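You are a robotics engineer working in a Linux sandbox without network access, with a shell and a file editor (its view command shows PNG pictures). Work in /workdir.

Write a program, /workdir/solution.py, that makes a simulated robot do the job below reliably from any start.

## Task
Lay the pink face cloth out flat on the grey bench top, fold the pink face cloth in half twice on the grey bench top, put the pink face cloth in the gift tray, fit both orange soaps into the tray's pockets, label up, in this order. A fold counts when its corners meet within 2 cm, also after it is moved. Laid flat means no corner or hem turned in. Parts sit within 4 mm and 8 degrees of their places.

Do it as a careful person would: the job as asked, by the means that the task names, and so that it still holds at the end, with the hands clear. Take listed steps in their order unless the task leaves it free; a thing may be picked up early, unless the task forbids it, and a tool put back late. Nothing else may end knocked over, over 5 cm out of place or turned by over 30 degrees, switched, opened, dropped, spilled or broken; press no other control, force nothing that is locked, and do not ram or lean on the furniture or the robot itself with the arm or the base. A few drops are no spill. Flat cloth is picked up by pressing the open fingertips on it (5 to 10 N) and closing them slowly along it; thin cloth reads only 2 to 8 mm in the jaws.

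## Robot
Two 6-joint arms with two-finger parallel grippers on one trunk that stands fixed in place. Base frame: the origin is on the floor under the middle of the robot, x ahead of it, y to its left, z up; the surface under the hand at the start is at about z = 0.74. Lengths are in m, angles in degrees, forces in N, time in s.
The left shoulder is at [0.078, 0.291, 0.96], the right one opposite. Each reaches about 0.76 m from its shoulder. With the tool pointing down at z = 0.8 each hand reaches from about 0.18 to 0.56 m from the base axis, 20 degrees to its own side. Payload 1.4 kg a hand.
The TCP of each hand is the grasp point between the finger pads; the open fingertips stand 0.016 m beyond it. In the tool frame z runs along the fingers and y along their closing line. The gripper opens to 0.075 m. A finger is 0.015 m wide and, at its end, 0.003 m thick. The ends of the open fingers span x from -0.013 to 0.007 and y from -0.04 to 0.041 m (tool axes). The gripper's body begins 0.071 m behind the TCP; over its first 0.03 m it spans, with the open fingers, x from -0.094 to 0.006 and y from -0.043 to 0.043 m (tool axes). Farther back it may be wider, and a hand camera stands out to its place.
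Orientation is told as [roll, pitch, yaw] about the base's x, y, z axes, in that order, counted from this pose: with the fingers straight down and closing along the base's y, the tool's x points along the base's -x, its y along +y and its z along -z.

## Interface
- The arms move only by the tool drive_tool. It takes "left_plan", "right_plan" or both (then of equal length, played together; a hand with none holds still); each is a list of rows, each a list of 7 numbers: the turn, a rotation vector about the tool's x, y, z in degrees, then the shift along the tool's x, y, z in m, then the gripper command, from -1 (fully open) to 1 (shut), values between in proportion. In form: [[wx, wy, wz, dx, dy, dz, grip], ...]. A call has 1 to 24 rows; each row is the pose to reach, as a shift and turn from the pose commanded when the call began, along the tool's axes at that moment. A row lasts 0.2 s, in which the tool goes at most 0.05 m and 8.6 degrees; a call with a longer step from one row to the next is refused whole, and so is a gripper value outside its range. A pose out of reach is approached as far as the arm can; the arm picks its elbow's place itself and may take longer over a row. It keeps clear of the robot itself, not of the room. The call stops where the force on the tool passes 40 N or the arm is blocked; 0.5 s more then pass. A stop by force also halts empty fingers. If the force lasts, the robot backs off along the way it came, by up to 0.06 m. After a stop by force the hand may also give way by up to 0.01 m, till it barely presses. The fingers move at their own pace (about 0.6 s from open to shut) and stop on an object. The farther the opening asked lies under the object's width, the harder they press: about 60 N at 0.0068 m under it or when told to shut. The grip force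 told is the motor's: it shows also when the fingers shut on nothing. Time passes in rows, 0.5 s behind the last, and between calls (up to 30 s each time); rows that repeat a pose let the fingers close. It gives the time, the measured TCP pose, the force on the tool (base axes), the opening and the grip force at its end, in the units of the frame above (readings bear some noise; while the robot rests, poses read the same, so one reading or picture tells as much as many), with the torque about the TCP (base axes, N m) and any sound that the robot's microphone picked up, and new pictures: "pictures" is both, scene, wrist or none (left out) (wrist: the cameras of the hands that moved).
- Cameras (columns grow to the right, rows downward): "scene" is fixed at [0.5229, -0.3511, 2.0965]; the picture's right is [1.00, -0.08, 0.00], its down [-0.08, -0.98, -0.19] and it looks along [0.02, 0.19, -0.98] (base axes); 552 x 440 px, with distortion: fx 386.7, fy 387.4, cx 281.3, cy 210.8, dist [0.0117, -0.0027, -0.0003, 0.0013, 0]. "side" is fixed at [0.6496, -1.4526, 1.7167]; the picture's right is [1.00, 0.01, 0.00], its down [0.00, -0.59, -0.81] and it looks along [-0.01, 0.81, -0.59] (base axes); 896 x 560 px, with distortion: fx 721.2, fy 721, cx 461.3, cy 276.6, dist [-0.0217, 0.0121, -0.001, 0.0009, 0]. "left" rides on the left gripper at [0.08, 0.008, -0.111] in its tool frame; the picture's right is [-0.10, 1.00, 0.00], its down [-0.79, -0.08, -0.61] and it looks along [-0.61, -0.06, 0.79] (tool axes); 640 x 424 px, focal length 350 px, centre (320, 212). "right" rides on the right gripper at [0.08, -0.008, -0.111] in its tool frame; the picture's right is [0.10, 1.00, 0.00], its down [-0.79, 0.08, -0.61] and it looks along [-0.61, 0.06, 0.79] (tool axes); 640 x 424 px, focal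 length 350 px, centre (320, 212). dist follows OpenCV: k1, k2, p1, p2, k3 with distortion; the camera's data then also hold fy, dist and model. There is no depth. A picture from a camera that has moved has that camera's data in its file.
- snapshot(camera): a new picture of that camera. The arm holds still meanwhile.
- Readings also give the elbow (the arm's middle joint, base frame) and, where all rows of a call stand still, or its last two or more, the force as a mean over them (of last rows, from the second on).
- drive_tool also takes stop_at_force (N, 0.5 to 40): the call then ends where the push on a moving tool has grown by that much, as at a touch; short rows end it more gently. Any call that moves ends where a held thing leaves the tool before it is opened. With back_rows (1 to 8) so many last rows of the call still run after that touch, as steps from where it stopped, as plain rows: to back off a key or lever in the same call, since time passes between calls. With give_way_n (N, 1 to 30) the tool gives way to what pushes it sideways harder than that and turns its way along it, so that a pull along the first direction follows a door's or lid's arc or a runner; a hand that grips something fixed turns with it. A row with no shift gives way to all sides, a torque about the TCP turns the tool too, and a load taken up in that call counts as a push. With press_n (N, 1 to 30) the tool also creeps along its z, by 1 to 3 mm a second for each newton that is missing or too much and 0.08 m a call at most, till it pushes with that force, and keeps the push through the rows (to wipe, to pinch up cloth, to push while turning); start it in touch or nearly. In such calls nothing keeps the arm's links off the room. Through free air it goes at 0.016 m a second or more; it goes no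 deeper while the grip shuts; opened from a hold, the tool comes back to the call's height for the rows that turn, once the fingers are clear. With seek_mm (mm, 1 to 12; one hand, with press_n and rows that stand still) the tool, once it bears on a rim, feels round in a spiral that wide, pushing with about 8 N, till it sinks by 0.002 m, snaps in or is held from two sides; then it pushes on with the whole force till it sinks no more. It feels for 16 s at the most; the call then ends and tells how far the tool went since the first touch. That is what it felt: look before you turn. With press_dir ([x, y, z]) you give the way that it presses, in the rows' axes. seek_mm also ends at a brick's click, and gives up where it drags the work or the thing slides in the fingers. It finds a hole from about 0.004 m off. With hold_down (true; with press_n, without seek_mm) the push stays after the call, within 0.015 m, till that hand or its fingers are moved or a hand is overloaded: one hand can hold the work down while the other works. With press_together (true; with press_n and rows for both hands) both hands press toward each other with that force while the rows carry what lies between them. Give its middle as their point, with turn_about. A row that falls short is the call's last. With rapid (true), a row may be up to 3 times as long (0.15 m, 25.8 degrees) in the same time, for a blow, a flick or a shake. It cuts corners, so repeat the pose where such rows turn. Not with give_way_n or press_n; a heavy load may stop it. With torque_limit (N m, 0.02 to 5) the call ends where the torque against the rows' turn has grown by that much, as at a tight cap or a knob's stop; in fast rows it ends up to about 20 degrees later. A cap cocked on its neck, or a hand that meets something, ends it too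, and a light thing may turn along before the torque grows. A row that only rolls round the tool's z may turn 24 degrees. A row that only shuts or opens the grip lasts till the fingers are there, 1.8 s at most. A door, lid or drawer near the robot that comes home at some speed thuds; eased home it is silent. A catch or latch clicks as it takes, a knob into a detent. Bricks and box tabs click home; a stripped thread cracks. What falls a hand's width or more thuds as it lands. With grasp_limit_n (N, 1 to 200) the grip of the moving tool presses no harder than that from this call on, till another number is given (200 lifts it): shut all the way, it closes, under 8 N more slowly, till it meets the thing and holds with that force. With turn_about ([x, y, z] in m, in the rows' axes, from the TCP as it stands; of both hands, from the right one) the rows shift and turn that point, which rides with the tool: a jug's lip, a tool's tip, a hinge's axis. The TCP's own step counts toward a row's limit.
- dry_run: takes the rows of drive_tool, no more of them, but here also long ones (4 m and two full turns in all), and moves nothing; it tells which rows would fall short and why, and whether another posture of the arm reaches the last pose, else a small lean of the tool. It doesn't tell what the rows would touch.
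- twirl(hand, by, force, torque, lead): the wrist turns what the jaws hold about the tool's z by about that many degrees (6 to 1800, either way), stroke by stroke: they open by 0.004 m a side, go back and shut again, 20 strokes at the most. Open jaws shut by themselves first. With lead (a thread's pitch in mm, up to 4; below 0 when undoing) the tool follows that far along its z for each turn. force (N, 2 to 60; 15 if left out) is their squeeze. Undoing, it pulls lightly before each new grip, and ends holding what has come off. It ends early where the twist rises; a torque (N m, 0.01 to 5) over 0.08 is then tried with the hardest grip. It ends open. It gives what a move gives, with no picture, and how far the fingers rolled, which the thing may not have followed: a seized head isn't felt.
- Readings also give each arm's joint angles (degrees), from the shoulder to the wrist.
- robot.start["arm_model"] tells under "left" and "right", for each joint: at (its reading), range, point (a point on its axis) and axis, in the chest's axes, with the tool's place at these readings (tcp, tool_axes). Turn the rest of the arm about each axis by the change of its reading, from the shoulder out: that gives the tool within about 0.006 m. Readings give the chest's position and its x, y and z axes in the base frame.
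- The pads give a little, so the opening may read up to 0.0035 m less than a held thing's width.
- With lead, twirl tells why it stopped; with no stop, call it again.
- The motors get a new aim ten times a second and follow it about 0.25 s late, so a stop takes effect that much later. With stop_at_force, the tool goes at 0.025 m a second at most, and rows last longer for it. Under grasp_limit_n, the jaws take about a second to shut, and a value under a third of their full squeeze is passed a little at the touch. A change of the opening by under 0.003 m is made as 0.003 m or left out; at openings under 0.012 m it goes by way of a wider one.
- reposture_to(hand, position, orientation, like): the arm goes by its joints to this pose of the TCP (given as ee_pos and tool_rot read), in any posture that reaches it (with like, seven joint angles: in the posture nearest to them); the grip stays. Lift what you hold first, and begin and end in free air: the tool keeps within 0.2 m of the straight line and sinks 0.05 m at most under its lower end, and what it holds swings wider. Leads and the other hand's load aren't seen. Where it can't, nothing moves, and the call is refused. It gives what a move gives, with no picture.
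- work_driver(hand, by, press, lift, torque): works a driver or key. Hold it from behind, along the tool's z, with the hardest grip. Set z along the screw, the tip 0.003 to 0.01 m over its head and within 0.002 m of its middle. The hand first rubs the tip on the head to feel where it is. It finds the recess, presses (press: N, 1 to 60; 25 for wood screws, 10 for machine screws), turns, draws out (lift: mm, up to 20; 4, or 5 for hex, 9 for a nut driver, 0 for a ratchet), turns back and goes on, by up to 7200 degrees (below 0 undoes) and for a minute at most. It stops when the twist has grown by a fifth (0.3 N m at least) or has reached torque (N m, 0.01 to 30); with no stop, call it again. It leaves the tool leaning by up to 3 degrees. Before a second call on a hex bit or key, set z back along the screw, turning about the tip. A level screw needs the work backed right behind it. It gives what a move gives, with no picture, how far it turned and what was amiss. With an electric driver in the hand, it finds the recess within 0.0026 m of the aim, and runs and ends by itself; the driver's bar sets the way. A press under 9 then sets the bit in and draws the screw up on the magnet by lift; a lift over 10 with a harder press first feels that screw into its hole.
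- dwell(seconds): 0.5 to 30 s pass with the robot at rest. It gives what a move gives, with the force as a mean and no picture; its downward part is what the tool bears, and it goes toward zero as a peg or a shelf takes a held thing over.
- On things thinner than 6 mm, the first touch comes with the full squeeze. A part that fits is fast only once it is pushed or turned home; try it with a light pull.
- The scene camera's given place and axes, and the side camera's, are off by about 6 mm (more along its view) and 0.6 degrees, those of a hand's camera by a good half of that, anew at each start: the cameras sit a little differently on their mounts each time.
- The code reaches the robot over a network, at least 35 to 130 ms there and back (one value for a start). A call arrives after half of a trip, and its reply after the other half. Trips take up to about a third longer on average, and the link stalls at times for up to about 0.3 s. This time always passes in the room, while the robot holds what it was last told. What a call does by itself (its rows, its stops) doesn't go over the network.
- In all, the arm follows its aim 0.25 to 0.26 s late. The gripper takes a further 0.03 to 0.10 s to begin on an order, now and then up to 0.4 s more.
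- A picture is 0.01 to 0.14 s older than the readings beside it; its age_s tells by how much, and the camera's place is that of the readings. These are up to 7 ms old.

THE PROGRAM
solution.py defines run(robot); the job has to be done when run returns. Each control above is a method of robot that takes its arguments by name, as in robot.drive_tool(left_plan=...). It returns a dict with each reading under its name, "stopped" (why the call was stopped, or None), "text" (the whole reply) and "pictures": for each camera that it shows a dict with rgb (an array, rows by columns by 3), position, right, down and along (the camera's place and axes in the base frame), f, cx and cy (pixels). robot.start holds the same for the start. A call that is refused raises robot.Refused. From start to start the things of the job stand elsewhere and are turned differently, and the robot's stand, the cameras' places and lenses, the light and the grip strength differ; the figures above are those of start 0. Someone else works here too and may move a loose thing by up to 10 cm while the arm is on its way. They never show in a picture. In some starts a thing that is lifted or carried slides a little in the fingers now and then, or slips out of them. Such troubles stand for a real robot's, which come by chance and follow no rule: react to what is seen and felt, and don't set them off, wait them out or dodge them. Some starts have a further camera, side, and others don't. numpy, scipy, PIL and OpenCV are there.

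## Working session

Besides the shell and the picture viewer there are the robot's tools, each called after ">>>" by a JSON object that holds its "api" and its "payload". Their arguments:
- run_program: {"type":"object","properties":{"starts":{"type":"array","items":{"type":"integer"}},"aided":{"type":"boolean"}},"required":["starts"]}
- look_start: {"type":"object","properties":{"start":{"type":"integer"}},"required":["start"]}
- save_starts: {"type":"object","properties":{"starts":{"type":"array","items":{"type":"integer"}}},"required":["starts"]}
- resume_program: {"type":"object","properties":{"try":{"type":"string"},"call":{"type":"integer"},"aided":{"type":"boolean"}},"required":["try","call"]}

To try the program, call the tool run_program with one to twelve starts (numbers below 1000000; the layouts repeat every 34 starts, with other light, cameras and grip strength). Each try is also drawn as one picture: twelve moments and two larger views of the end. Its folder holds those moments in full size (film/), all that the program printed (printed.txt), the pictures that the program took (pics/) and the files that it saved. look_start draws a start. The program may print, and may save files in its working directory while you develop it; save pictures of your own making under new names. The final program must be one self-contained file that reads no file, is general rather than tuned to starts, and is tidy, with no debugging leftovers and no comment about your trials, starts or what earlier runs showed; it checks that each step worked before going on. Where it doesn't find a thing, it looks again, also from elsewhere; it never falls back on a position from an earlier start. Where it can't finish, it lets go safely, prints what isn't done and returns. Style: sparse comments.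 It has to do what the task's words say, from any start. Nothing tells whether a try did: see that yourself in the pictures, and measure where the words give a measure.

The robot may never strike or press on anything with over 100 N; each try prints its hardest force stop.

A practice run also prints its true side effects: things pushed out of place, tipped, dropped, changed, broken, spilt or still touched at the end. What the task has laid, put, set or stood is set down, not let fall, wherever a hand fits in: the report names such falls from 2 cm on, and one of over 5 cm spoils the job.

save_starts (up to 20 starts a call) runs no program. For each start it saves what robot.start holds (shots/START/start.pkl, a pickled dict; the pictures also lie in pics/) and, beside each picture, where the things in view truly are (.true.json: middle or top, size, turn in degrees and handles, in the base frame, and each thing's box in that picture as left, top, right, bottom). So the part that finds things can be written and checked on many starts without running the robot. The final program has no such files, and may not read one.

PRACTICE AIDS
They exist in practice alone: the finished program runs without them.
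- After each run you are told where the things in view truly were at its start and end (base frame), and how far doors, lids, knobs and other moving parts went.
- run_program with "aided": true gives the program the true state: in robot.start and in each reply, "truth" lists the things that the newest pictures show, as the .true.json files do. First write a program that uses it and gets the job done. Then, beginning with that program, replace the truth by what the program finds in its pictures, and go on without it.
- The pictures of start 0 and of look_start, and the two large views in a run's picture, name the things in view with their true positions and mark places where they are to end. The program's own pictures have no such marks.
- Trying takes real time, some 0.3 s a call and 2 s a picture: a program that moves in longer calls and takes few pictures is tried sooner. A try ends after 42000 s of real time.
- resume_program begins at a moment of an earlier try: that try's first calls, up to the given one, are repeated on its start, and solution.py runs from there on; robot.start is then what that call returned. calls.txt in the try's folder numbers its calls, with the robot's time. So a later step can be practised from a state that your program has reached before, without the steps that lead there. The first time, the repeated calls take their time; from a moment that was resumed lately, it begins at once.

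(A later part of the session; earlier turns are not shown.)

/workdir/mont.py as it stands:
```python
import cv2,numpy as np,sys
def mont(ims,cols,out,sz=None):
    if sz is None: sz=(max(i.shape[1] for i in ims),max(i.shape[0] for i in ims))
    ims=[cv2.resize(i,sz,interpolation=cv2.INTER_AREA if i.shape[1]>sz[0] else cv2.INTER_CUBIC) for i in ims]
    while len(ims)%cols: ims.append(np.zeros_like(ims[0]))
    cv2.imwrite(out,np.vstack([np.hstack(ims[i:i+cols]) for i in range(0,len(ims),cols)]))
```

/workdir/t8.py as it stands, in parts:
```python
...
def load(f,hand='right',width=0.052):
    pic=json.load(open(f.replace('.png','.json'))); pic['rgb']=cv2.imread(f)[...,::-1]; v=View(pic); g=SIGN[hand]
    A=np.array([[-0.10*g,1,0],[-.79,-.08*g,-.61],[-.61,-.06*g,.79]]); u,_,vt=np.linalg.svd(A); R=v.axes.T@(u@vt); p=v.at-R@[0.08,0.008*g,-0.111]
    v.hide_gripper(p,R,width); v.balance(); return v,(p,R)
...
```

```bash
cd /workdir; cat src/f_soap.py src/z_dev.py src/x14.py src/x15.py; cat keys.py | cut -c1-300 | head -20; cat fake.py | head -120
```

```text
# ---------------------------------------------------------------- the soaps

def seat_of(tray, pocket, flip=0, lift=0.0):
    """The pose of a soap in a pocket, or `lift` above that."""
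    return carried(tray, (POCKETS[pocket] + UP * (SOAP[2] - POCKET_DEPTH + lift), rz(math.radians(90 + flip))))


def hand_for(soap, held):
    """The hand's pose that puts a soap, `held` so in its frame, at a pose."""
    R = soap[1] @ held[1].T
    return soap[0] - R @ held[0], R


def misfit(soap, tray, pocket):
    """How a soap lies off its seat: the shift in the tray's axes, the yaw and the tilt."""
    p, R = within(seat_of(tray, pocket), soap)
    return p, wrap(bearing(R[:, 0]), 180), math.degrees(math.acos(min(R[2, 2], 1)))


class Soaps:
    def __init__(self, rig):
        self.rig = rig
        self.seated = set()

    def is_placed(self, soap, tray):
        return any(norm(misfit(soap, tray, k)[0][:2]) < 0.04 for k in self.seated)

    def survey(self):
        tray = self.rig.search(find_tray, 'the tray')
        soaps = self.rig.search(lambda view: [s for s in find_soaps(view) if not self.is_placed(s, tray)], 'a soap')
        log('SURVEY', NOW[0], tray[0], round(bearing(tray[1][:, 0])), [s[0] for s in soaps], DBG); DBG.clear()  #DEV
        return tray, soaps

    def plan(self, soap, tray):
        """Hand, hold, pocket and flip with which the hand reaches both the soap and its seat."""
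        def strain(hand, p, R):
            out = np.r_[unit(p[:2] - base_of(hand)[:2]), 0]
            if not reaches(hand, p, R):
                return math.inf
            return 5 * sum(not reaches(hand, p + k * out + z * UP, R)
                           for k, z in ((-0.01, -0.01), (-0.025, 0), (0.015, 0.02), (0.03, 0.04)))

        plans = []
        for hand, yaw, pitch in itertools.product(HANDS, (90, -90, 0, 180), range(-36, 41, 4)):
            R = tool(yaw, pitch)
            held = within((-TIP * R[:, 2] + 0.009 * abs(R[2, 0]) * UP, R), (np.zeros(3), np.eye(3)))
            cost = 0.6 * abs(pitch) + 6 * (yaw % 180 == 0) + strain(hand, *hand_for(soap, held))
            for pocket, flip in itertools.product({0, 1} - self.seated, (0, 180)) if cost < math.inf else ():
                plans.append((cost + strain(hand, *hand_for(seat_of(tray, pocket, flip), held)),
                              hand, held, pocket, flip))
        plans = [p for p in plans if p[0] < math.inf]
        return min(plans, key=lambda p: p[0])[1:] if plans else None

    def reach(self, hand, soap, held, lift=0.0):
        p, R = hand_for(soap, held)
        end = tips(p, R)
        return leaning(hand, end[:2], end[2] - BENCH + lift, R)

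    def bring(self, hand, pose, step=0.012, within=0.001):
        """Go to a pose with care and take a picture there."""
        done = self.rig.move({hand: [(*pose, None)]}, step=step, hold=1)
        self.rig.settle([hand], within, 3)
        self.rig.stay([hand], pictures='wrist')
        dev_show(self.rig, hand, 'bring')  #DEV
        return done

    def look_for(self, hand, soap, tray):
        """The soap nearest to where one is expected, as the hand's camera sees it, or None."""
        view, xy = self.rig.hand_view(hand), soap[0][:2]
        rough = sorted(find_soaps(view, xy - 0.17, xy + 0.17, soap[0][2]), key=lambda s: norm(s[0] - soap[0]))
        for guess in rough + [soap]:
            found = sight_soap(view, guess)
            log('  soap', guess[0], DBG, None if found is None else dev_pose(found)); DBG.clear()  #DEV
            if found is not None and not self.is_placed(found, tray):
                flip = 180 * (found[1][:, 0] @ soap[1][:, 0] < 0)
                return found[0], found[1] @ rz(math.radians(flip))
        return None

    def take(self, hand, soap, held, tray):
        """Grip a soap and lift it; returns how it then lies in the hand and where it lay, or None."""
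        rig = self.rig
        size = 2 * abs(held[1][1]) @ SOAP
        rig.travel({hand: self.reach(hand, soap, held, 0.11)}, size + 0.018,
                   then={hand: [(*self.reach(hand, soap, held, 0.075), None)]}, hold=1, pictures='wrist')
        for look in range(4):
            seen = self.look_for(hand, soap, tray)
            if seen is None:
                return None
            soap, moved = seen, norm(seen[0] - soap[0])
            if look and moved < 0.008:
                break
            self.bring(hand, self.reach(hand, soap, held, 0.06 if moved > 0.06 else 0.026), 0.02, 0.002)
        self.bring(hand, self.reach(hand, soap, held), 0.008, 0.002)
        log('  at soap', dev_pose(within(rig.pose(hand), sight_soap(rig.hand_view(hand), soap) or soap)), 'want', dev_pose(held), DBG); DBG.clear()  #DEV
        rig.grip([hand], 0.0, hold=3, grasp_limit_n=20)
        dev_show(rig, hand, 'grip')  #DEV
        if abs(rig.width(hand) - size) > 0.006:
            return None
        rig.move({hand: [(*self.reach(hand, soap, held, 0.056), None)]}, step=0.014, hold=1, pictures='wrist')
        held = self.in_hand(hand, rig.hand_view(hand), held)
        return held and (held, soap)

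    def in_hand(self, hand, view, held):
        """How the soap now lies in the hand; None if it is gone."""
        if self.rig.width(hand) < 0.03:
            return None
        pose = self.rig.pose(hand)
        seen = sight_soap(view, carried(pose, held), 0.005)
        log('  held', None if seen is None else dev_pose(within(pose, seen)), DBG); DBG.clear()  #DEV
        return held if seen is None else within(pose, seen)

    def take_stock(self, hand, held, tray):
        """How the soap lies in the hand and where the tray is, by the last picture; None if either is lost."""
        view = self.rig.hand_view(hand)
        held = self.in_hand(hand, view, held)
        if held is None:
            return None
        view.hide(points_of(carried(self.rig.pose(hand), held), CUBE * (SOAP + 0.001)))
        tray = sight_tray(view, tray)
        log('  tray', None if tray is None else dev_pose(tray), DBG); DBG.clear()  #DEV
        return tray and (held, tray)

    def set_in(self, hand, held, tray, pocket, flip):
        """Steer the held soap over the pocket by sight and circle it in; returns the tray's pose, or None."""
        rig = self.rig

        def at(xy, height):
            p, R = seat_of(tray, pocket, flip, POCKET_DEPTH + height)
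            return self.reach(hand, (p + np.r_[xy, 0], R), held)

        if not rig.travel({hand: at((0, 0), 0.037)}, hold=1, pictures='wrist'):
            return None
        looks, pushes, pushed = 0, 0, False
        while pushes < 6 and looks < 8:
            stock = self.take_stock(hand, held, tray)
            if stock is None:
                return None
            held, tray = stock
            soap = carried(rig.pose(hand), held)
            off, yaw, tilt = misfit(soap, tray, pocket)
            log(f'  MISFIT {off * 1000} {yaw:.1f} {tilt:.1f} | {dev_misfit()}')  #DEV
            bias = 0.002 * bool(pushes) * heading(120 * pushes)
            looks += 1
            if pushed and off[2] < POCKET_DEPTH - 0.0028 and abs(off[:2]).max() < 0.0035:
                rig.grip([hand], rig.width(hand) + 0.009, hold=2)
                rig.move({hand: [(*self.reach(hand, soap, held, 0.035), None)]}, step=0.01, hold=1, pictures='wrist')
                return tray
            if pushed:
                rig.move({hand: [(*at(bias, 0.012), None)]}, step=0.01)
                looks, pushes, pushed = 0, pushes + 1, False
            elif (off[2] < POCKET_DEPTH + 0.01 and abs(yaw) < 2 + 0.5 * looks
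                  and norm(soap[0][:2] - seat_of(tray, pocket)[0][:2] - bias) < 0.001 + 0.0004 * looks):
                radii = np.array([0, 2, 3, 4, 4, 5, 5, 6, 6, 7, 7, 7, 6, 5, 4, 2, 0]) / 1000
                rig.move({hand: [(*at(bias + r * heading(51 * k), -0.003 - 0.0005 * k), None)
                                 for k, r in enumerate(radii)]}, step=0.007, hold=1, pictures='wrist')
                dev_show(rig, hand, 'lower')  #DEV
                looks, pushed = 0, True
                continue
            self.bring(hand, at(bias, 0.02 if norm(off[:2]) > 0.015 else 0.006))
        return None

    def put_back(self, hand, held, soap):
        rig = self.rig
        rig.rise([hand], 0.09)
        rig.travel({hand: self.reach(hand, soap, held, 0.05)})
        rig.move({hand: [(*self.reach(hand, soap, held, -0.002), None)]}, step=0.01, hold=1)
        rig.grip([hand], rig.width(hand) + 0.015, hold=2)

    def is_seated(self, hand, tray, pocket):
        view = self.rig.hand_view(hand)
        soap, tray = sight_soap(view, seat_of(tray, pocket), 0.004), sight_tray(view, tray)
        if soap is None or tray is None:
            log('  SEATED?', DBG); DBG.clear()  #DEV
            return False
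        off, yaw, tilt = misfit(soap, tray, pocket)
        log(f'  SEATED {off * 1000} {yaw:.1f} {tilt:.1f} | {dev_misfit()}', DBG); DBG.clear()  #DEV
        return abs(off).max() < 0.004 and abs(yaw) < 6 and tilt < 6

    def move_one(self, soap, tray, hand, held, pocket, flip):
        log('PLAN', hand, dev_pose(held), pocket, flip)  #DEV
        taken = self.take(hand, soap, held, tray)
        if taken:
            tray = self.set_in(hand, taken[0], tray, pocket, flip)
            if tray and self.is_seated(hand, tray, pocket):
                self.seated.add(pocket)
            elif self.rig.width(hand) > 0.03 and self.rig.squeeze(hand) > 3:
                self.put_back(hand, *taken)

    def fill(self):
        for _ in range(VAR.get('soap_attempts', 8)):
            tray, soaps = self.survey()
            for soap in soaps:
                plan = self.plan(soap, tray)
                if plan:
                    self.move_one(soap, tray, *plan)
                    break
            if len(self.seated) == 2:
                return
        raise Failed(f'{2 - len(self.seated)} of the soaps not seated')
import time, traceback
np.set_printoptions(precision=3, suppress=True, linewidth=220)
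LOG = open('log.txt', 'w'); T0 = time.time(); TRUTH = {}; NOW = [0]; VAR = {}
def log(*a): print(*a, file=LOG, flush=True)
def dev_reply(r):
    NOW[0] = r.get('time_s', NOW[0])
    soaps = []
    for t in r.get('truth') or []:
        TRUTH[t['name']] = t
        if 'guest soap' in t['name']: soaps.append(t)
    if soaps: TRUTH['soaps'] = soaps
    extra = [l for l in r['text'].split('\n') if l.startswith(('stopped', 'left hand', 'right hand', 'sound', 'heard'))]
    if extra: log('  |', str(extra)[:230])
def dev_show(rig, hands, tag):
    for h in ([hands] if isinstance(hands, str) else hands):
        p, R = rig.pose(h); L = rig.reply
        log(f"  {tag:7s} t={L['time_s']:.0f} {h[0]} p={p} e={((p - rig.arms[h].goal[0]) * 1000).round(1)} rot={np.round(L[h + '_tool_rot'])} F={np.round(L.get(h + '_mean force', L[h + '_wrist_force']))} w={L[h + '_width']} ff={L[h + '_finger_force']}")
def dev_side(rig):
    try: dev_reply(rig.robot.snapshot(camera='side'))
    except Exception: pass
def dev_outline(o):
    c = TRUTH.get('pink face cloth'); s = ''
    if c:
        oc = np.array(c['own_corners']); s = f"open={c['lies_open']} top={c['top_z']} oc={oc.round(3).tolist()}"
    log(f"LOOK t={NOW[0]:.0f}/{time.time() - T0:.0f} area={o.area / CLOTH ** 2:.2f} angles={[round(k.angle) for k in o.corners]} {s}")
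def dev_gaps(tag, u, v):
    c = TRUTH.get('pink face cloth')
    if not c: return
    oc = np.array(c['own_corners']); B = np.array([u, v])
    log('GAPS', tag, ' '.join(f"{i}-{j}:{((B @ (oc[i, :2] - oc[j, :2])) * 1000).round().astype(int).tolist()}" for i, j in ((1, 0), (2, 3), (0, 3), (1, 2))), 'z', ((oc[:, 2] - BENCH) * 1000).round().astype(int).tolist(), 'max', round(1000 * max(norm(a[:2] - b[:2]) for a in oc for b in oc)))
def which(robot):
    k = np.array(robot.start['pictures']['scene']['position'])
    return min(KEYS, key=lambda i: np.linalg.norm(KEYS[i] - k))

def dev_pose(pose): return f"{(pose[0] * 1000).round(1)} {Rot.from_matrix(pose[1]).as_euler('xyz', degrees=True).round(1)}".replace('  ', ' ')
def dev_misfit():
    t = TRUTH.get('wooden gift tray')
    if not t: return ''
    tray = level_pose(t['centre'], 0.772, t['yaw'])
    fits = [(misfit(level_pose(s['centre'], s['centre'][2], s['yaw']), tray, k), s['tilt']) for s in TRUTH.get('soaps', []) for k in (0, 1)]
    return ' '.join(f"true {(f[0][0] * 1000).round(1)} {f[0][1]:.0f} {f[1]}" for f in fits if norm(f[0][0][:2]) < 0.04) + f" tray {t['centre'][:2]} {t['yaw']}"

def dev_resync(rig):
    for h in HANDS:
        R = tool(55 * SIGN[h]); p = over((0.21, 0.53 * SIGN[h]), 0.17, R)
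        rig.reply = rig.robot.reposture_to(hand=h, position=p.tolist(), orientation=Rot.from_matrix(R @ DOWN).as_euler('xyz', degrees=True).tolist())
        rig.arms[h].sent = rig.arms[h].goal = (p, R)
def true_pairs(u, v):
    """fold 1: {hand: top - bottom}"""
    oc = np.array(TRUTH['pink face cloth']['own_corners']); k = np.argsort(-oc[:, :2] @ v); out = {}
    for h, pair in zip(HANDS, (k[:2], k[2:])):
        b, t = pair[np.argsort(oc[pair, 2])]; out[h] = (t, b)
    return out
def dev_state(tag, u, v):
    c = TRUTH['pink face cloth']; oc = np.array(c['own_corners']); B = np.array([u, v]); P = VAR.get('pairs')
    if not P: return
    r = lambda a: np.round(np.asarray(a) * 1000).astype(int).tolist()
    A, Bq, C, D = P['right'][1], P['right'][0], P['left'][0], P['left'][1]
    d = lambda i, j: r(B @ (oc[i, :2] - oc[j, :2]))
    far = norm(oc[A, :2] - oc[D, :2]) > 0.15
    log('ST', tag, f"B-A{d(Bq, A)} C-D{d(C, D)}" if far else f"B{d(Bq, A)} C{d(C, A)} D{d(D, A)} max={round(1000 * max(norm(a[:2] - b[:2]) for a in oc for b in oc))}",
        'z', r(oc[[A, Bq, C, D], 2] - BENCH), 'A', r(B @ oc[A, :2]), *(['D', r(B @ oc[D, :2])] if far else []), 'top', r(c['top_z'] - BENCH), f't={NOW[0]:.0f}')
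    SHOTS.append((NOW[0], tag, oc[[A, Bq, C, D]].tolist())); __import__('json').dump(SHOTS, open('shots.json', 'w'))
SHOTS = []
dev_gaps = dev_state

def defaults():
    VAR.update(k=1, attempts=10, corner=15, soap_attempts=3, looks=5,
               o=-0.008, past=0.005, slide=0.105, top=0.145, topx=-0.04, push1=5.0, out1=0, lean1=5, d1=0.02, s1=0.016,
               d2=0.028, s2=0.045, lean2=9, out2=20, past2=0.015, u2=0.0, push2=5.0,
               d3=0.036, lean3=17, s3=0.055, push3=5.0, down=[(0.14,0.15),(0.135,0.12),(0.09,0.09),(0.045,0.055),(0.01,0.028),(0,0.017)])
def views(job, o, u, v, corners, tag, ws=((90,0,0,0.06),(90,-28,0,0.07))):
    rig=job.rig
    for k,(yaw,pitch,lean,z) in enumerate(ws):
        turns={h:tool(bearing(u)-SIGN[h]*yaw,pitch,-SIGN[h]*lean) for h in corners}
        ps=job.paths({h:[(c,z)] for h,c in corners.items()},turns)
        rig.travel({h:p[0][:2] for h,p in ps.items()},SPAN,hold=2,pictures='wrist')
    dev_state(tag,u,v)
def after_stow(job):
    o=job.look(); a=bearing(job.tray[0]-base_of('right'))+35; w=heading(a+wrap(bearing(job.tray[1][:,0])-a,90)); dev_state('stow',-left_of(w),w)
    d=o.centre-points_of(job.tray,BED)[:2]; log('off centre',(d@-left_of(w)).round(3),(d@w).round(3)); return o,norm(d)
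def run(robot):
    try: main(robot)
    except Exception: log('  | EXC',traceback.format_exc()[-600:])

STARTS=[2,3,12,19,22,26,5,9,10,8,4,33]
def main(robot):
    dev_reply(robot.start); n=which(robot); i=STARTS.index(n) if n in STARTS else 0; defaults()
    V=dict(out1=[0,25][i%2], d1=[0.02,0.02,0.026][i%3], lean1=[5,8,4][i%3], s2=[0.03,0.05][i//2%2], out2=[0,25][i//6], lean2=[9,12][i%2], d3=[0.036,0.045][i%2], lean3=[17,14][i%2], s3=[0.04,0.062][i//3%2])
    VAR.update(V); log('VAR',V)
    rig=Rig(robot); job=Cloth(rig)
    for _ in range(3):
        VAR['pairs']=None
        o=job.spread(); q,u,v=job.frame_of(o)
        job.first_fold(o); o=job.look()
        if o.area<0.58*CLOTH**2: break
    else: return
    q,u,v=job.frame_of(o); VAR['pairs']=true_pairs(u,v); dev_state('fold1',u,v)
    for _ in range(3):
        job.second_fold(o); o=job.look(); dev_state('fold2',u,v)
        if o.area<0.34*CLOTH**2: break
    else: return
    q,u,v=job.frame_of(o)
    views(job,o,u,v,dict(right=q[2]),'views',((90,30,0,0.04),(90,0,0,0.05),(110,-10,25,0.06)))
    for _ in range(3):
        job.stow(o); o,d=after_stow(job)
        if d<0.1: break
KEYS= {0: [0.5229, -0.3511, 2.0965], 1: [0.714, -0.3639, 2.1057], 2: [0.797, -0.1178, 2.093], 3: [0.4942, 0.3049, 2.0258], 4: [0.6223, -0.3479, 2.1127], 5: [0.4034, -0.0348, 2.1077], 6: [0.5946, 0.2754, 2.0359], 7: [0.5277, 0.2607, 2.0621], 8: [0.7397, -0.2101, 2.1163], 9: [0.6429, -0.1826, 2.1044],
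# dry check: kinematic robot with a painted flat cloth
import pickle,json,sys,numpy as np,cv2
G={}; exec(open('solution.py').read(),G); globals().update({k:v for k,v in G.items() if not k.startswith('__')})
import os
SEQ=eval(os.environ.get('SEQ','[0,1,2,3,4]'))
class Fake:
    class Refused(Exception): pass
    def __init__(s,n):
        s.start=pickle.load(open(f'shots/{n}/start.pkl','rb')); s.start['truth']=json.load(open(f'shots/{n}/pics/000_scene.true.json'))['things']; s.st=dict(s.start); s.looks=0
        s.polys=[None,[(.54,.28),(.30,.27),(.29,.02),(.46,.04),(.53,.15)],[(.575,.283),(.31,.283),(.31,.018),(.575,.018)],[(.47,.283),(.335,.283),(.335,.018),(.47,.018)],[(.47,.15),(.335,.15),(.335,.018),(.47,.018)]]
        v=View(s.start['pictures']['scene']); v.balance(); o=find_cloth(v); s.polys[0]=o.points; t=find_tray(v); G['find_tray']=lambda view:t
    def paint(s,cam):
        cam=dict(cam); im=np.full(cam['rgb'].shape,150,np.uint8); P=np.array(s.polys[SEQ[min(max(s.looks-1,0),len(SEQ)-1)]]); P=np.vstack([np.linspace(a,b,30) for a,b in zip(P,np.roll(P,-1,0))])
        cv2.fillPoly(im,[np.clip(View(cam).pixels(np.c_[P,np.full(len(P),0.743)]),-5000,5000).astype(np.int32)],(220,160,162)); cam['rgb']=im; return cam
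    def drive_tool(s,**k):
        s.st=dict(s.st); s.st['text']=''; s.st['pictures']={}
        for h in('left','right'):
            if h+'_plan' in k:
                rows=np.array(k[h+'_plan']); assert len(rows)<=24
                assert np.linalg.norm(np.diff(np.vstack([np.zeros(3),rows[:,3:6]]),axis=0),axis=1).max()<=(0.15 if k.get("rapid") else 0.05)
                R=Rot.from_euler('xyz',s.st[h+'_tool_rot'],degrees=True).as_matrix()@DOWN; r=rows[-1]
                p=np.array(s.st[h+'_ee_pos'])+R@r[3:6]; R=R@Rot.from_rotvec(r[:3],degrees=True).as_matrix()
                s.st[h+'_ee_pos']=list(p); s.st[h+'_tool_rot']=list(Rot.from_matrix(R@DOWN).as_euler('xyz',degrees=True))
                s.st[h+'_width']=max(0.003,(1-r[6])/2*SPAN); s.st[h+'_finger_force']=50*(r[6]==1)
                if k.get('pictures'):
                    g=SIGN[h]; A=np.array([[-0.10*g,1,0],[-.79,-.08*g,-.61],[-.61,-.06*g,.79]])@R.T
                    s.st['pictures'][h]=s.paint(dict(s.start['pictures'][h],position=p+R@[0.08,0.008*g,-0.111],right=A[0],down=A[1],along=A[2]))
        s.st['time_s']+=0.2*len(rows)+0.6
        return s.st
    def reposture_to(s,hand,position,orientation):
        s.st=dict(s.st); s.st[hand+'_ee_pos']=position; s.st[hand+'_tool_rot']=orientation; return s.st
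    def dry_run(s,**k):
        assert all(len(v)<=24 for v in k.values()); return dict(text='every row is in reach')
    def snapshot(s,camera):
        s.looks+=camera=='scene'; return dict(truth=s.start['truth'],text='',pictures={camera:s.paint(s.start['pictures'][camera])})
for n in map(int,sys.argv[1:]):
    f=Fake(n); G['run'](f); print(n,f.st['time_s'])
```

```bash
cd /workdir; cat sm.sh seg.sh f1.py pv.py; ls runs | tr '\n' ' ' | cut -c1-2500; python3 - <<'E'
import json
t=json.load(open('shots/2/pics/000_scene.true.json'))
for x in t['things']:
    if 'cloth' in x['name']: print(x)
E
```

```text
r=$1; shift
for n in "$@"; do echo == $n $(grep -h "^LOOK\|^PULL\|^LAY" runs/${r}_start$n/log.txt | sed 's/LOOK t=\([0-9]*\).*area=\([0-9.]*\).*/\2/; s/PULL.*/P/; s/LAY \(.\).*/L\1/' | tr '\n' ' '); grep -h "^VAR\|^ST \|  |\|None\|Failed\|off centre\|^NOTE${X}" runs/${r}_start$n/log.txt | grep -v "^ST views" | sed 's/np.float64//g' | tr -d "'" | cut -c1-${W:-170}; done
r=$1; a=$2; b=$3; shift 3
for n in "$@"; do echo == $n; awk "/^$a/{f=1} /^$b/{f=0} f" runs/${r}_start$n/log.txt | grep -v "^LOOK\|^$a" | grep -v "${V:-carry}" | sed 's/np.float64//g; s/  */ /g; s/\. / /g; s/\.\]/]/g; s/\[ /[/g' | tr -d "'" | cut -c1-${W:-130}; done
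import sys,glob,cv2,re
from mont import mont
ims=[]
for n in sys.argv[2:]:
    d=f'runs/{sys.argv[1]}_start{n}/'; looks=re.findall(r'LOOK t=(\d+)/\d+ area=([\d.]+)',open(d+'log.txt').read()); fs=sorted(glob.glob(d+'pics/*_scene.png'))[1:]
    k=[i for i,(t,a) in enumerate(looks) if i and float(a)<0.6 and float(looks[i-1][1])>0.95][0]
    for h in ('left','right'):
        ws=[f for f in sorted(glob.glob(d+f'pics/*_{h}.png')) if fs[k-1]<f<fs[k]]
        for f in (ws[2],ws[3],ws[6],ws[-1]):
            im=cv2.imread(f)[50:310,220:420].copy(); cv2.putText(im,n+':'+f.split('/')[-1][:5],(5,18),0,0.55,(0,0,255),2); ims.append(im)
mont(ims,8,'v/m0.png',(220,286))
import sys,glob,cv2
from mont import mont
d=glob.glob('runs/'+sys.argv[1]+'*')[0]; cols=int(sys.argv[2]); w=int(sys.argv[3])
fs=[]
for a in sys.argv[4:]: fs+=sorted(glob.glob(d+'/pics/'+a+'*.png')) or sorted(glob.glob(d+'/'+a+'*.png')) or sorted(glob.glob(d+'/'+a+'*.jpg'))
ims=[]
for f in fs:
    im=cv2.imread(f); cv2.putText(im,f.split('/')[-1][:-4],(5,22),0,0.7,(0,0,255),2); ims.append(im)
mont(ims,cols,'v/m0.png',(w,int(w*ims[0].shape[0]/ims[0].shape[1]))); print(len(ims))
003_start0 004_start0 004_start26 004_start7 005_start0 005_start1 005_start11 005_start17 005_start20 005_start21 005_start22 005_start26 005_start33 005_start4 005_start7 005_start8 006_start0 006_start1 006_start11 006_start17 006_start20 006_start21 006_start22 006_start26 006_start33 006_start4 006_start7 006_start8 007_start0 007_start1 007_start11 007_start17 007_start20 007_start21 007_start22 007_start26 007_start33 007_start4 007_start7 007_start8 008_start0 008_start1 008_start2 008_start3 008_start4 008_start5 009_start10 009_start12 009_start19 009_start2 009_start22 009_start26 009_start3 009_start33 009_start4 009_start5 009_start8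 009_start9 010_start10 010_start12 010_start19 010_start2 010_start22 010_start26 010_start3 010_start33 010_start4 010_start5 010_start8 010_start9 011_start0 011_start1 011_start13 011_start16 011_start19 011_start28 011_start33 011_start8 012_start0 012_start1 012_start13 012_start16 012_start19 012_start22 013_start10 013_start12 013_start19 013_start2 013_start22 013_start26 013_start3 013_start33 013_start4 013_start5 013_start8 013_start9 014_start10 014_start12 014_start19 014_start2 014_start22 014_start26 014_start3 014_start33 014_start4 014_start5 014_start8 014_start9 015_start4 016_start10 016_start12 016_start19 016_start2 016_start22 016_start26 016_start3 016_start33 016_start4 016_start5 016_start8 016_start9 
{'name': 'pink face cloth', 'centre': [0.692, 0.328, 0.758], 'corners': [[0.561, 0.329, 0.745], [0.798, 0.25, 0.751], [0.778, 0.34, 0.761], [0.608, 0.392, 0.75]], 'top_z': 0.79, 'own_corners': [[0.685, 0.354, 0.743], [0.561, 0.329, 0.745], [0.607, 0.318, 0.764], [0.762, 0.249, 0.743]], 'lies_open': 0.36, 'box': [414, 198, 468, 287]}
```

```bash
cd /workdir; for r in 012 013 014 015 016; do echo == $r; for d in runs/${r}_start*; do echo -n "$(basename $d): "; grep -h -E "^(VAR)" $d/log.txt | head -1 | cut -c1-210; grep -h -E "^(ST|GAPS) (fold1|fold2|stow)" $d/log.txt | cut -c1-110 | head -3; done; done 2>/dev/null | sed -n 1,200p | grep -v "^012" | tail -150 | cut -c1-220 | head -130
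```

```text
== 012
013_start10: VAR {'far': 0.35, 'o': 0.008, 'skew': 0.0, 'd3': 0.035, 'lean3': 50, 'slide': 0.06}
GAPS fold1 1-0:[-58, 2] 2-3:[-62, 4] 0-3:[10, 267] 1-2:[15, 265] z [3, 9, 12, 4] max 274
013_start12: VAR {'far': 0.35, 'o': 0.008, 'skew': 0.008, 'd3': 0.042, 'lean3': 40, 'slide': 0.11}
013_start19: VAR {'far': 0.32, 'o': 0.012, 'skew': 0.008, 'd3': 0.042, 'lean3': 40, 'slide': 0.11}
GAPS fold1 1-0:[-8, -262] 2-3:[-13, -269] 0-3:[-62, 6] 1-2:[-57, 13] z [9, 9, 4, 3] max 279
GAPS fold1 1-0:[-18, -267] 2-3:[-3, -261] 0-3:[67, -5] 1-2:[52, -12] z [3, 3, 11, 12] max 278
013_start2: VAR {'far': 0.35, 'o': 0.008, 'skew': 0.0, 'd3': 0.035, 'lean3': 40, 'slide': 0.11}
GAPS fold1 1-0:[-152, 79] 2-3:[-43, 63] 0-3:[88, 249] 1-2:[-21, 264] z [9, 13, 11, 3] max 334
GAPS fold1 1-0:[74, -13] 2-3:[51, -25] 0-3:[5, 255] 1-2:[28, 266] z [9, 8, 4, 24] max 284
013_start22: VAR {'far': 0.35, 'o': 0.008, 'skew': 0.0, 'd3': 0.035, 'lean3': 40, 'slide': 0.11}
013_start26: VAR {'far': 0.32, 'o': 0.012, 'skew': 0.0, 'd3': 0.035, 'lean3': 40, 'slide': 0.11}
013_start3: VAR {'far': 0.32, 'o': 0.012, 'skew': 0.0, 'd3': 0.035, 'lean3': 40, 'slide': 0.11}
013_start33: VAR {'far': 0.32, 'o': 0.012, 'skew': 0.008, 'd3': 0.042, 'lean3': 50, 'slide': 0.06}
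013_start4: VAR {'far': 0.35, 'o': 0.008, 'skew': 0.008, 'd3': 0.042, 'lean3': 50, 'slide': 0.06}
GAPS fold1 1-0:[-59, 10] 2-3:[-37, 11] 0-3:[17, 268] 1-2:[-5, 267] z [3, 13, 16, 3] max 282
GAPS fold2 1-0:[-58, 10] 2-3:[-41, 24] 0-3:[-7, 14] 1-2:[-24, 0] z [3, 6, 11, 12] max 70
GAPS stow 1-0:[-52, -7] 2-3:[-31, 13] 0-3:[-4, 30] 1-2:[-25, 10] z [42, 37, 19, 20] max 61
013_start5: VAR {'far': 0.35, 'o': 0.008, 'skew': 0.008, 'd3': 0.042, 'lean3': 50, 'slide': 0.11}
GAPS fold1 1-0:[-78, 13] 2-3:[-48, 15] 0-3:[33, 266] 1-2:[3, 264] z [3, 17, 13, 3] max 283
GAPS fold1 1-0:[64, -13] 2-3:[47, -20] 0-3:[22, 256] 1-2:[40, 263] z [14, 10, 6, 23] max 277
013_start8: VAR {'far': 0.32, 'o': 0.012, 'skew': 0.0, 'd3': 0.035, 'lean3': 50, 'slide': 0.06}
013_start9: VAR {'far': 0.32, 'o': 0.012, 'skew': 0.008, 'd3': 0.042, 'lean3': 50, 'slide': 0.11}
== 014
014_start10: VAR {'corner': -15, 'o': 0.008, 'skew': 0.0, 'd3': 0.03, 'lean3': 50, 'slide': 0.0}
GAPS fold1 1-0:[3, 9] 2-3:[8, 11] 0-3:[10, 267] 1-2:[5, 265] z [3, 13, 14, 3] max 276
GAPS fold2 1-0:[4, 9] 2-3:[15, 23] 0-3:[17, 22] 1-2:[6, 8] z [3, 10, 18, 37] max 37
GAPS stow 1-0:[-32, 39] 2-3:[-37, 77] 0-3:[0, 41] 1-2:[6, 3] z [12, 25, 38, 42] max 86
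014_start12: VAR {'corner': -15, 'o': 0.008, 'skew': 0.008, 'd3': 0.04, 'lean3': 40, 'slide': 0.065}
GAPS fold1 1-0:[-9, 6] 2-3:[9, 11] 0-3:[3, 268] 1-2:[-15, 264] z [5, 12, 16, 3] max 275
GAPS fold2 1-0:[-9, 6] 2-3:[17, 20] 0-3:[33, 13] 1-2:[7, -1] z [4, 9, 17, 33] max 35
GAPS stow 1-0:[-96, 36] 2-3:[-106, 66] 0-3:[-6, 29] 1-2:[5, -1] z [43, 3, 12, 46] max 125
014_start19: VAR {'corner': 15, 'o': 0.012, 'skew': 0.008, 'd3': 0.04, 'lean3': 40, 'slide': 0.065}
GAPS fold1 1-0:[-22, -266] 2-3:[-11, -263] 0-3:[-1, -10] 1-2:[-11, -13] z [3, 5, 17, 9] max 277
GAPS fold2 1-0:[-16, -21] 2-3:[2, -25] 0-3:[-1, -10] 1-2:[-18, -6] z [3, 38, 21, 6] max 35
GAPS stow 1-0:[-20, -16] 2-3:[20, -20] 0-3:[25, -16] 1-2:[-15, -12] z [13, 47, 35, 38] max 32
014_start2: VAR {'corner': 15, 'o': 0.008, 'skew': 0.0, 'd3': 0.03, 'lean3': 40, 'slide': 0.065}
GAPS fold1 1-0:[-13, 6] 2-3:[5, 16] 0-3:[1, 266] 1-2:[-17, 256] z [8, 19, 16, 3] max 272
GAPS fold2 1-0:[-14, 5] 2-3:[11, 4] 0-3:[7, 28] 1-2:[-18, 28] z [7, 20, 13, 29] max 33
GAPS stow 1-0:[-18, 1] 2-3:[7, 18] 0-3:[14, 22] 1-2:[-10, 6] z [12, 37, 19, 34] max 26
014_start22: VAR {'corner': 15, 'o': 0.008, 'skew': 0.0, 'd3': 0.03, 'lean3': 40, 'slide': 0.045}
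GAPS fold1 1-0:[-24, -266] 2-3:[-15, -261] 0-3:[7, -5] 1-2:[-2, -10] z [5, 4, 11, 17] max 271
GAPS fold2 1-0:[-8, -27] 2-3:[4, -18] 0-3:[5, -4] 1-2:[-6, -14] z [3, 32, 21, 13] max 31
GAPS stow 1-0:[-2, 15] 2-3:[8, 3] 0-3:[9, -22] 1-2:[-1, -9] z [8, 39, 13, 9] max 25
014_start26: VAR {'corner': -15, 'o': 0.012, 'skew': 0.0, 'd3': 0.03, 'lean3': 40, 'slide': 0.045}
GAPS fold1 1-0:[12, -10] 2-3:[-6, -21] 0-3:[-2, 258] 1-2:[16, 268] z [14, 3, 3, 19] max 279
GAPS fold2 1-0:[12, -11] 2-3:[-16, 4] 0-3:[-22, 38] 1-2:[6, 23] z [13, 3, 22, 7] max 44
GAPS stow 1-0:[7, 15] 2-3:[1, -16] 0-3:[-29, -33] 1-2:[-23, -2] z [13, 3, 22, 7] max 44
014_start3: VAR {'corner': 15, 'o': 0.012, 'skew': 0.0, 'd3': 0.03, 'lean3': 40, 'slide': 0.065}
014_start33: VAR {'corner': -15, 'o': 0.012, 'skew': 0.008, 'd3': 0.04, 'lean3': 50, 'slide': 0.0}
GAPS fold1 1-0:[-2, 19] 2-3:[-21, 11] 0-3:[8, -268] 1-2:[28, -260] z [3, 19, 13, 7] max 280
GAPS fold2 1-0:[4, 5] 2-3:[-22, 9] 0-3:[7, -21] 1-2:[33, -25] z [18, 6, 12, 6] max 40
GAPS stow 1-0:[1, 6] 2-3:[-23, -5] 0-3:[17, -14] 1-2:[40, -3] z [18, 6, 12, 6] max 40
014_start4: VAR {'corner': 15, 'o': 0.008, 'skew': 0.008, 'd3': 0.04, 'lean3': 50, 'slide': 0.0}
GAPS fold1 1-0:[-15, 9] 2-3:[17, 16] 0-3:[8, 267] 1-2:[-25, 260] z [5, 17, 10, 3] max 276
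GAPS fold2 1-0:[-14, 9] 2-3:[12, 7] 0-3:[10, 5] 1-2:[-17, 7] z [4, 14, 19, 31] max 18
GAPS stow 1-0:[-15, 16] 2-3:[4, 4] 0-3:[-16, 7] 1-2:[-35, 19] z [8, 13, 8, 19] max 40
014_start5: VAR {'corner': 15, 'o': 0.008, 'skew': 0.008, 'd3': 0.04, 'lean3': 50, 'slide': 0.045}
GAPS fold1 1-0:[-17, 10] 2-3:[9, 10] 0-3:[38, 265] 1-2:[13, 265] z [3, 15, 15, 3] max 275
GAPS fold2 1-0:[-17, 9] 2-3:[9, 6] 0-3:[8, 2] 1-2:[-18, 5] z [3, 7, 12, 30] max 19
GAPS stow 1-0:[-24, 17] 2-3:[14, -4] 0-3:[19, -21] 1-2:[-19, 0] z [8, 8, 13, 25] max 29
014_start8: VAR {'corner': 15, 'o': 0.012, 'skew': 0.0, 'd3': 0.03, 'lean3': 50, 'slide': 0.0}
014_start9: VAR {'corner': 15, 'o': 0.012, 'skew': 0.008, 'd3': 0.04, 'lean3': 50, 'slide': 0.045}
GAPS fold1 1-0:[-8, 9] 2-3:[9, 14] 0-3:[17, 267] 1-2:[0, 263] z [3, 12, 8, 3] max 277
GAPS fold2 1-0:[-7, 9] 2-3:[7, 1] 0-3:[-3, 10] 1-2:[-17, 19] z [3, 8, 16, 29] max 25
GAPS stow 1-0:[-15, 10] 2-3:[-8, 11] 0-3:[-28, 8] 1-2:[-35, 7] z [39, 54, 67, 75] max 47
== 015
015_start4: ST fold1 B-A[17, 15] C-D[-15, 9] z [3, 10, 17, 5] A [553, -31] D [569, 236] top 20 t=107
ST fold2 B[18, 18] C[10, 1] D[15, 30] max=34 z [3, 6, 18, 27] A [515, 70] top 42 t=203
ST stow B-A[14, 8] C-D[-43, -184] z [8, 9, 8, 29] A [332, 348] D [370, 505] top 54 t=275
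== 016
016_start10: VAR {'out1': 0, 'd1': 0.026, 'lean1': 4, 's2': 0.03, 'out2': 25, 'lean2': 9, 'd3': 0.036, 'lean3': 17, 's3': 0.04}
ST fold1 B-A[9, -3] C-D[14, -6] z [3, 16, 8, 3] A [425, 36] D [420, 301] top 21 t=136
ST fold2 B[12, -6] C[7, -6] D[-1, 15] max=24 z [3, 7, 24, 29] A [443, -10] top 50 t=176
ST stow B[5, -4] C[8, -12] D[-2, 7] max=22 z [8, 8, 35, 40] A [551, 284] top 52 t=225
016_start12: VAR {'out1': 0, 'd1': 0.026, 'lean1': 4, 's2': 0.05, 'out2': 0, 'lean2': 9, 'd3': 0.036, 'lean3': 17, 's3': 0.04}
ST fold1 B-A[-3, -4] C-D[-29, 15] z [3, 19, 4, 3] A [453, 62] D [470, 315] top 19 t=216
ST fold2 B[1, -7] C[0, 4] D[25, -7] max=28 z [3, 9, 32, 8] A [458, 68] top 42 t=250
ST stow B-A[-32, -200] C-D[-19, 5] z [3, 14, 37, 9] A [392, 506] D [380, 298] top 52 t=309
016_start19: VAR {'out1': 25, 'd1': 0.02, 'lean1': 5, 's2': 0.05, 'out2': 0, 'lean2': 12, 'd3': 0.045, 'lean3': 14, 's3': 0.062}
016_start2: VAR {'out1': 0, 'd1': 0.02, 'lean1': 5, 's2': 0.03, 'out2': 0, 'lean2': 9, 'd3': 0.036, 'lean3': 17, 's3': 0.04}
ST fold1 B-A[0, -8] C-D[16, -9] z [3, 15, 15, 5] A [425, 58] D [412, 325] top 21 t=142
ST fold2 B[1, -5] C[4, -4] D[-14, 10] max=23 z [3, 10, 16, 22] A [457, 47] top 55 t=183
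ST stow B[8, 0] C[14, -7] D[4, 9] max=19 z [8, 16, 22, 30] A [632, -231] top 47 t=235
016_start22: VAR {'out1': 0, 'd1': 0.02, 'lean1': 8, 's2': 0.03, 'out2': 0, 'lean2': 9, 'd3': 0.036, 'lean3': 17, 's3': 0.062}
ST fold1 B-A[8, -6] C-D[25, -15] z [3, 11, 11, 3] A [421, 39] D [413, 303] top 23 t=254
ST fold2 B[8, -6] C[1, -15] D[-17, 10] max=32 z [3, 8, 18, 32] A [432, 14] top 54 t=295
ST stow B[7, -8] C[6, -13] D[-13, 6] max=26 z [8, 12, 21, 31] A [645, -35] top 55 t=346
016_start26: VAR {'out1': 25, 'd1': 0.026, 'lean1': 4, 's2': 0.03, 'out2': 0, 'lean2': 12, 'd3': 0.045, 'lean3': 14, 's3': 0.062}
016_start3: VAR {'out1': 25, 'd1': 0.02, 'lean1': 8, 's2': 0.03, 'out2': 0, 'lean2': 12, 'd3': 0.045, 'lean3': 14, 's3': 0.04}
016_start33: VAR {'out1': 25, 'd1': 0.026, 'lean1': 4, 's2': 0.05, 'out2': 25, 'lean2': 12, 'd3': 0.045, 'lean3': 14, 's3': 0.062}
016_start4: VAR {'out1': 0, 'd1': 0.02, 'lean1': 8, 's2': 0.05, 'out2': 25, 'lean2': 9, 'd3': 0.036, 'lean3': 17, 's3': 0.062}
ST fold1 B-A[8, -10] C-D[42, -13] z [3, 8, 9, 5] A [440, 91] D [408, 353] top 22 t=124
ST fold2 B[8, -11] C[13, -16] D[-23, -12] max=37 z [3, 5, 10, 21] A [441, 103] top 48 t=156
ST stow B[11, -22] C[24, -20] D[-9, -20] max=33 z [8, 8, 8, 30] A [270, 349] top 41 t=212
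016_start5: VAR {'out1': 0, 'd1': 0.02, 'lean1': 5, 's2': 0.05, 'out2': 25, 'lean2': 9, 'd3': 0.036, 'lean3': 17, 's3': 0.04}
ST fold1 B-A[9, -4] C-D[15, -11] z [3, 9, 16, 3] A [437, 10] D [431, 277] top 22 t=154
ST fold2 B[9, -3] C[12, -5] D[-4, 6] max=19 z [3, 9, 17, 23] A [445, 16] top 52 t=194
ST stow B[5, -16] C[4, -18] D[-2, 3] max=22 z [8, 9, 19, 26] A [639, -50] top 39 t=243
016_start8: VAR {'out1': 25, 'd1': 0.02, 'lean1': 5, 's2': 0.03, 'out2': 25, 'lean2': 12, 'd3': 0.045, 'lean3': 14, 's3': 0.062}
016_start9: VAR {'out1': 25, 'd1': 0.02, 'lean1': 8, 's2': 0.05, 'out2': 25, 'lean2': 12, 'd3': 0.045, 'lean3': 14, 's3': 0.04}
```

```bash
cd /workdir; ls runs/016_start4/pics | grep -v json | tr '\n' ' ' | cut -c1-2200; sh seg.sh 016 FOLD1 FOLD2 4
```

```text
000_left.png 000_right.png 000_scene.png 000_side.png 003_scene.png 005_left.png 010_left.png 023_scene.png 027_left.png 027_right.png 032_left.png 032_right.png 043_side.png 052_scene.png 056_left.png 056_right.png 061_left.png 061_right.png 064_left.png 064_right.png 069_left.png 069_right.png 071_left.png 071_right.png 075_left.png 075_right.png 081_left.png 081_right.png 086_left.png 086_right.png 092_left.png 092_right.png 099_scene.png 101_left.png 107_left.png 109_left.png 112_left.png 115_left.png 118_left.png 124_left.png 130_scene.png 132_right.png 134_right.png 136_right.png 140_right.png 143_right.png 148_right.png 151_right.png 153_right.png 155_right.png 157_right.png 159_side.png 161_right.png 163_right.png 169_scene.png 
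== 4
 sight left [0 0] [-4 5] 0.98
 sight right [-4 -1] [-4 -1] 0.97
 sight left [0 1] [-4 5] 0.98
 sight right [0 -1] [-8 -2] 0.97
 touch t=79 l p=[0.296 0.268 0.759] e=[-1.3 -0.2 0.4] rot=[8 -4 -85] F=[0 -1 8] w=0.0315 ff=0.0
 touch t=79 r p=[0.315 0.021 0.758] e=[-1 0.2 -0.5] rot=[-8 -18 98] F=[2 2 12] w=0.0315 ff=0.1
 sight left [0 2] [-4 6] 0.97
 gauge l in=-1.8 side=-2.0 level=5.3
 sight right [1 -3] [-8 -3] 0.97
 gauge r in=-2.1 side=3.4 level=2.6
 pinch t=82 l p=[0.308 0.268 0.759] e=[-3.2 -1.9 2.2] rot=[7 -4 -86] F=[-6 -2 9] w=0.0025 ff=53.3
 pinch t=82 r p=[0.324 0.026 0.757] e=[-5.8 3.8 0.2] rot=[-7 -18 98] F=[-7 -4 9] w=0.0035 ff=7.3
 regrip t=84 r p=[0.327 0.027 0.758] e=[-2.8 5 1.4] rot=[-8 -19 98] F=[-5 -3 7] w=0.0022 ff=53.0
 sight left [-28 7] [-4 8] 0.96
 sight right [-15 17] [-7 -6] 0.97
 sight left [-5 3] [-32 15] 0.97
 sight right [-1 3] [-22 12] 0.94
 sight left [-4 2] [-37 18] 0.95
 sight right [1 -5] [-23 14] 0.93
 miss {l: ((-6.8), (4.7)), r: ((-1.7), (-6.0))}
 sight left [-3 2] [-41 20] 0.94
 sight right [-10 4] [-22 9] 0.99
 miss {l: ((-3.4), (4.0)), r: ((-9.8), (1.3))}
 sight left [-2 4] [-44 22] 0.95
 sight right [4 6] [-32 13] 0.95
 miss {l: ((-1.0), (3.8)), r: ((1.9), (2.7))}
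 placed t=106 l p=[0.402 0.29 0.767] e=[-0.6 0.4 0.5] rot=[-0 -4 -85] F=[-6 1 5] w=0.0025 ff=52.7
 placed t=106 r p=[0.438 0.047 0.768] e=[2.2 2.9 1.6] rot=[-1 -18 96] F=[8 10 -1] w=0.0022 ff=52.9
ST fold1 B-A[8, -10] C-D[42, -13] z [3, 8, 9, 5] A [440, 91] D [408, 353] top 22 t=124
```

```bash
cd /workdir; python3 f1.py 016 2 4 5 10 12 22
```

```text
(no output)
```

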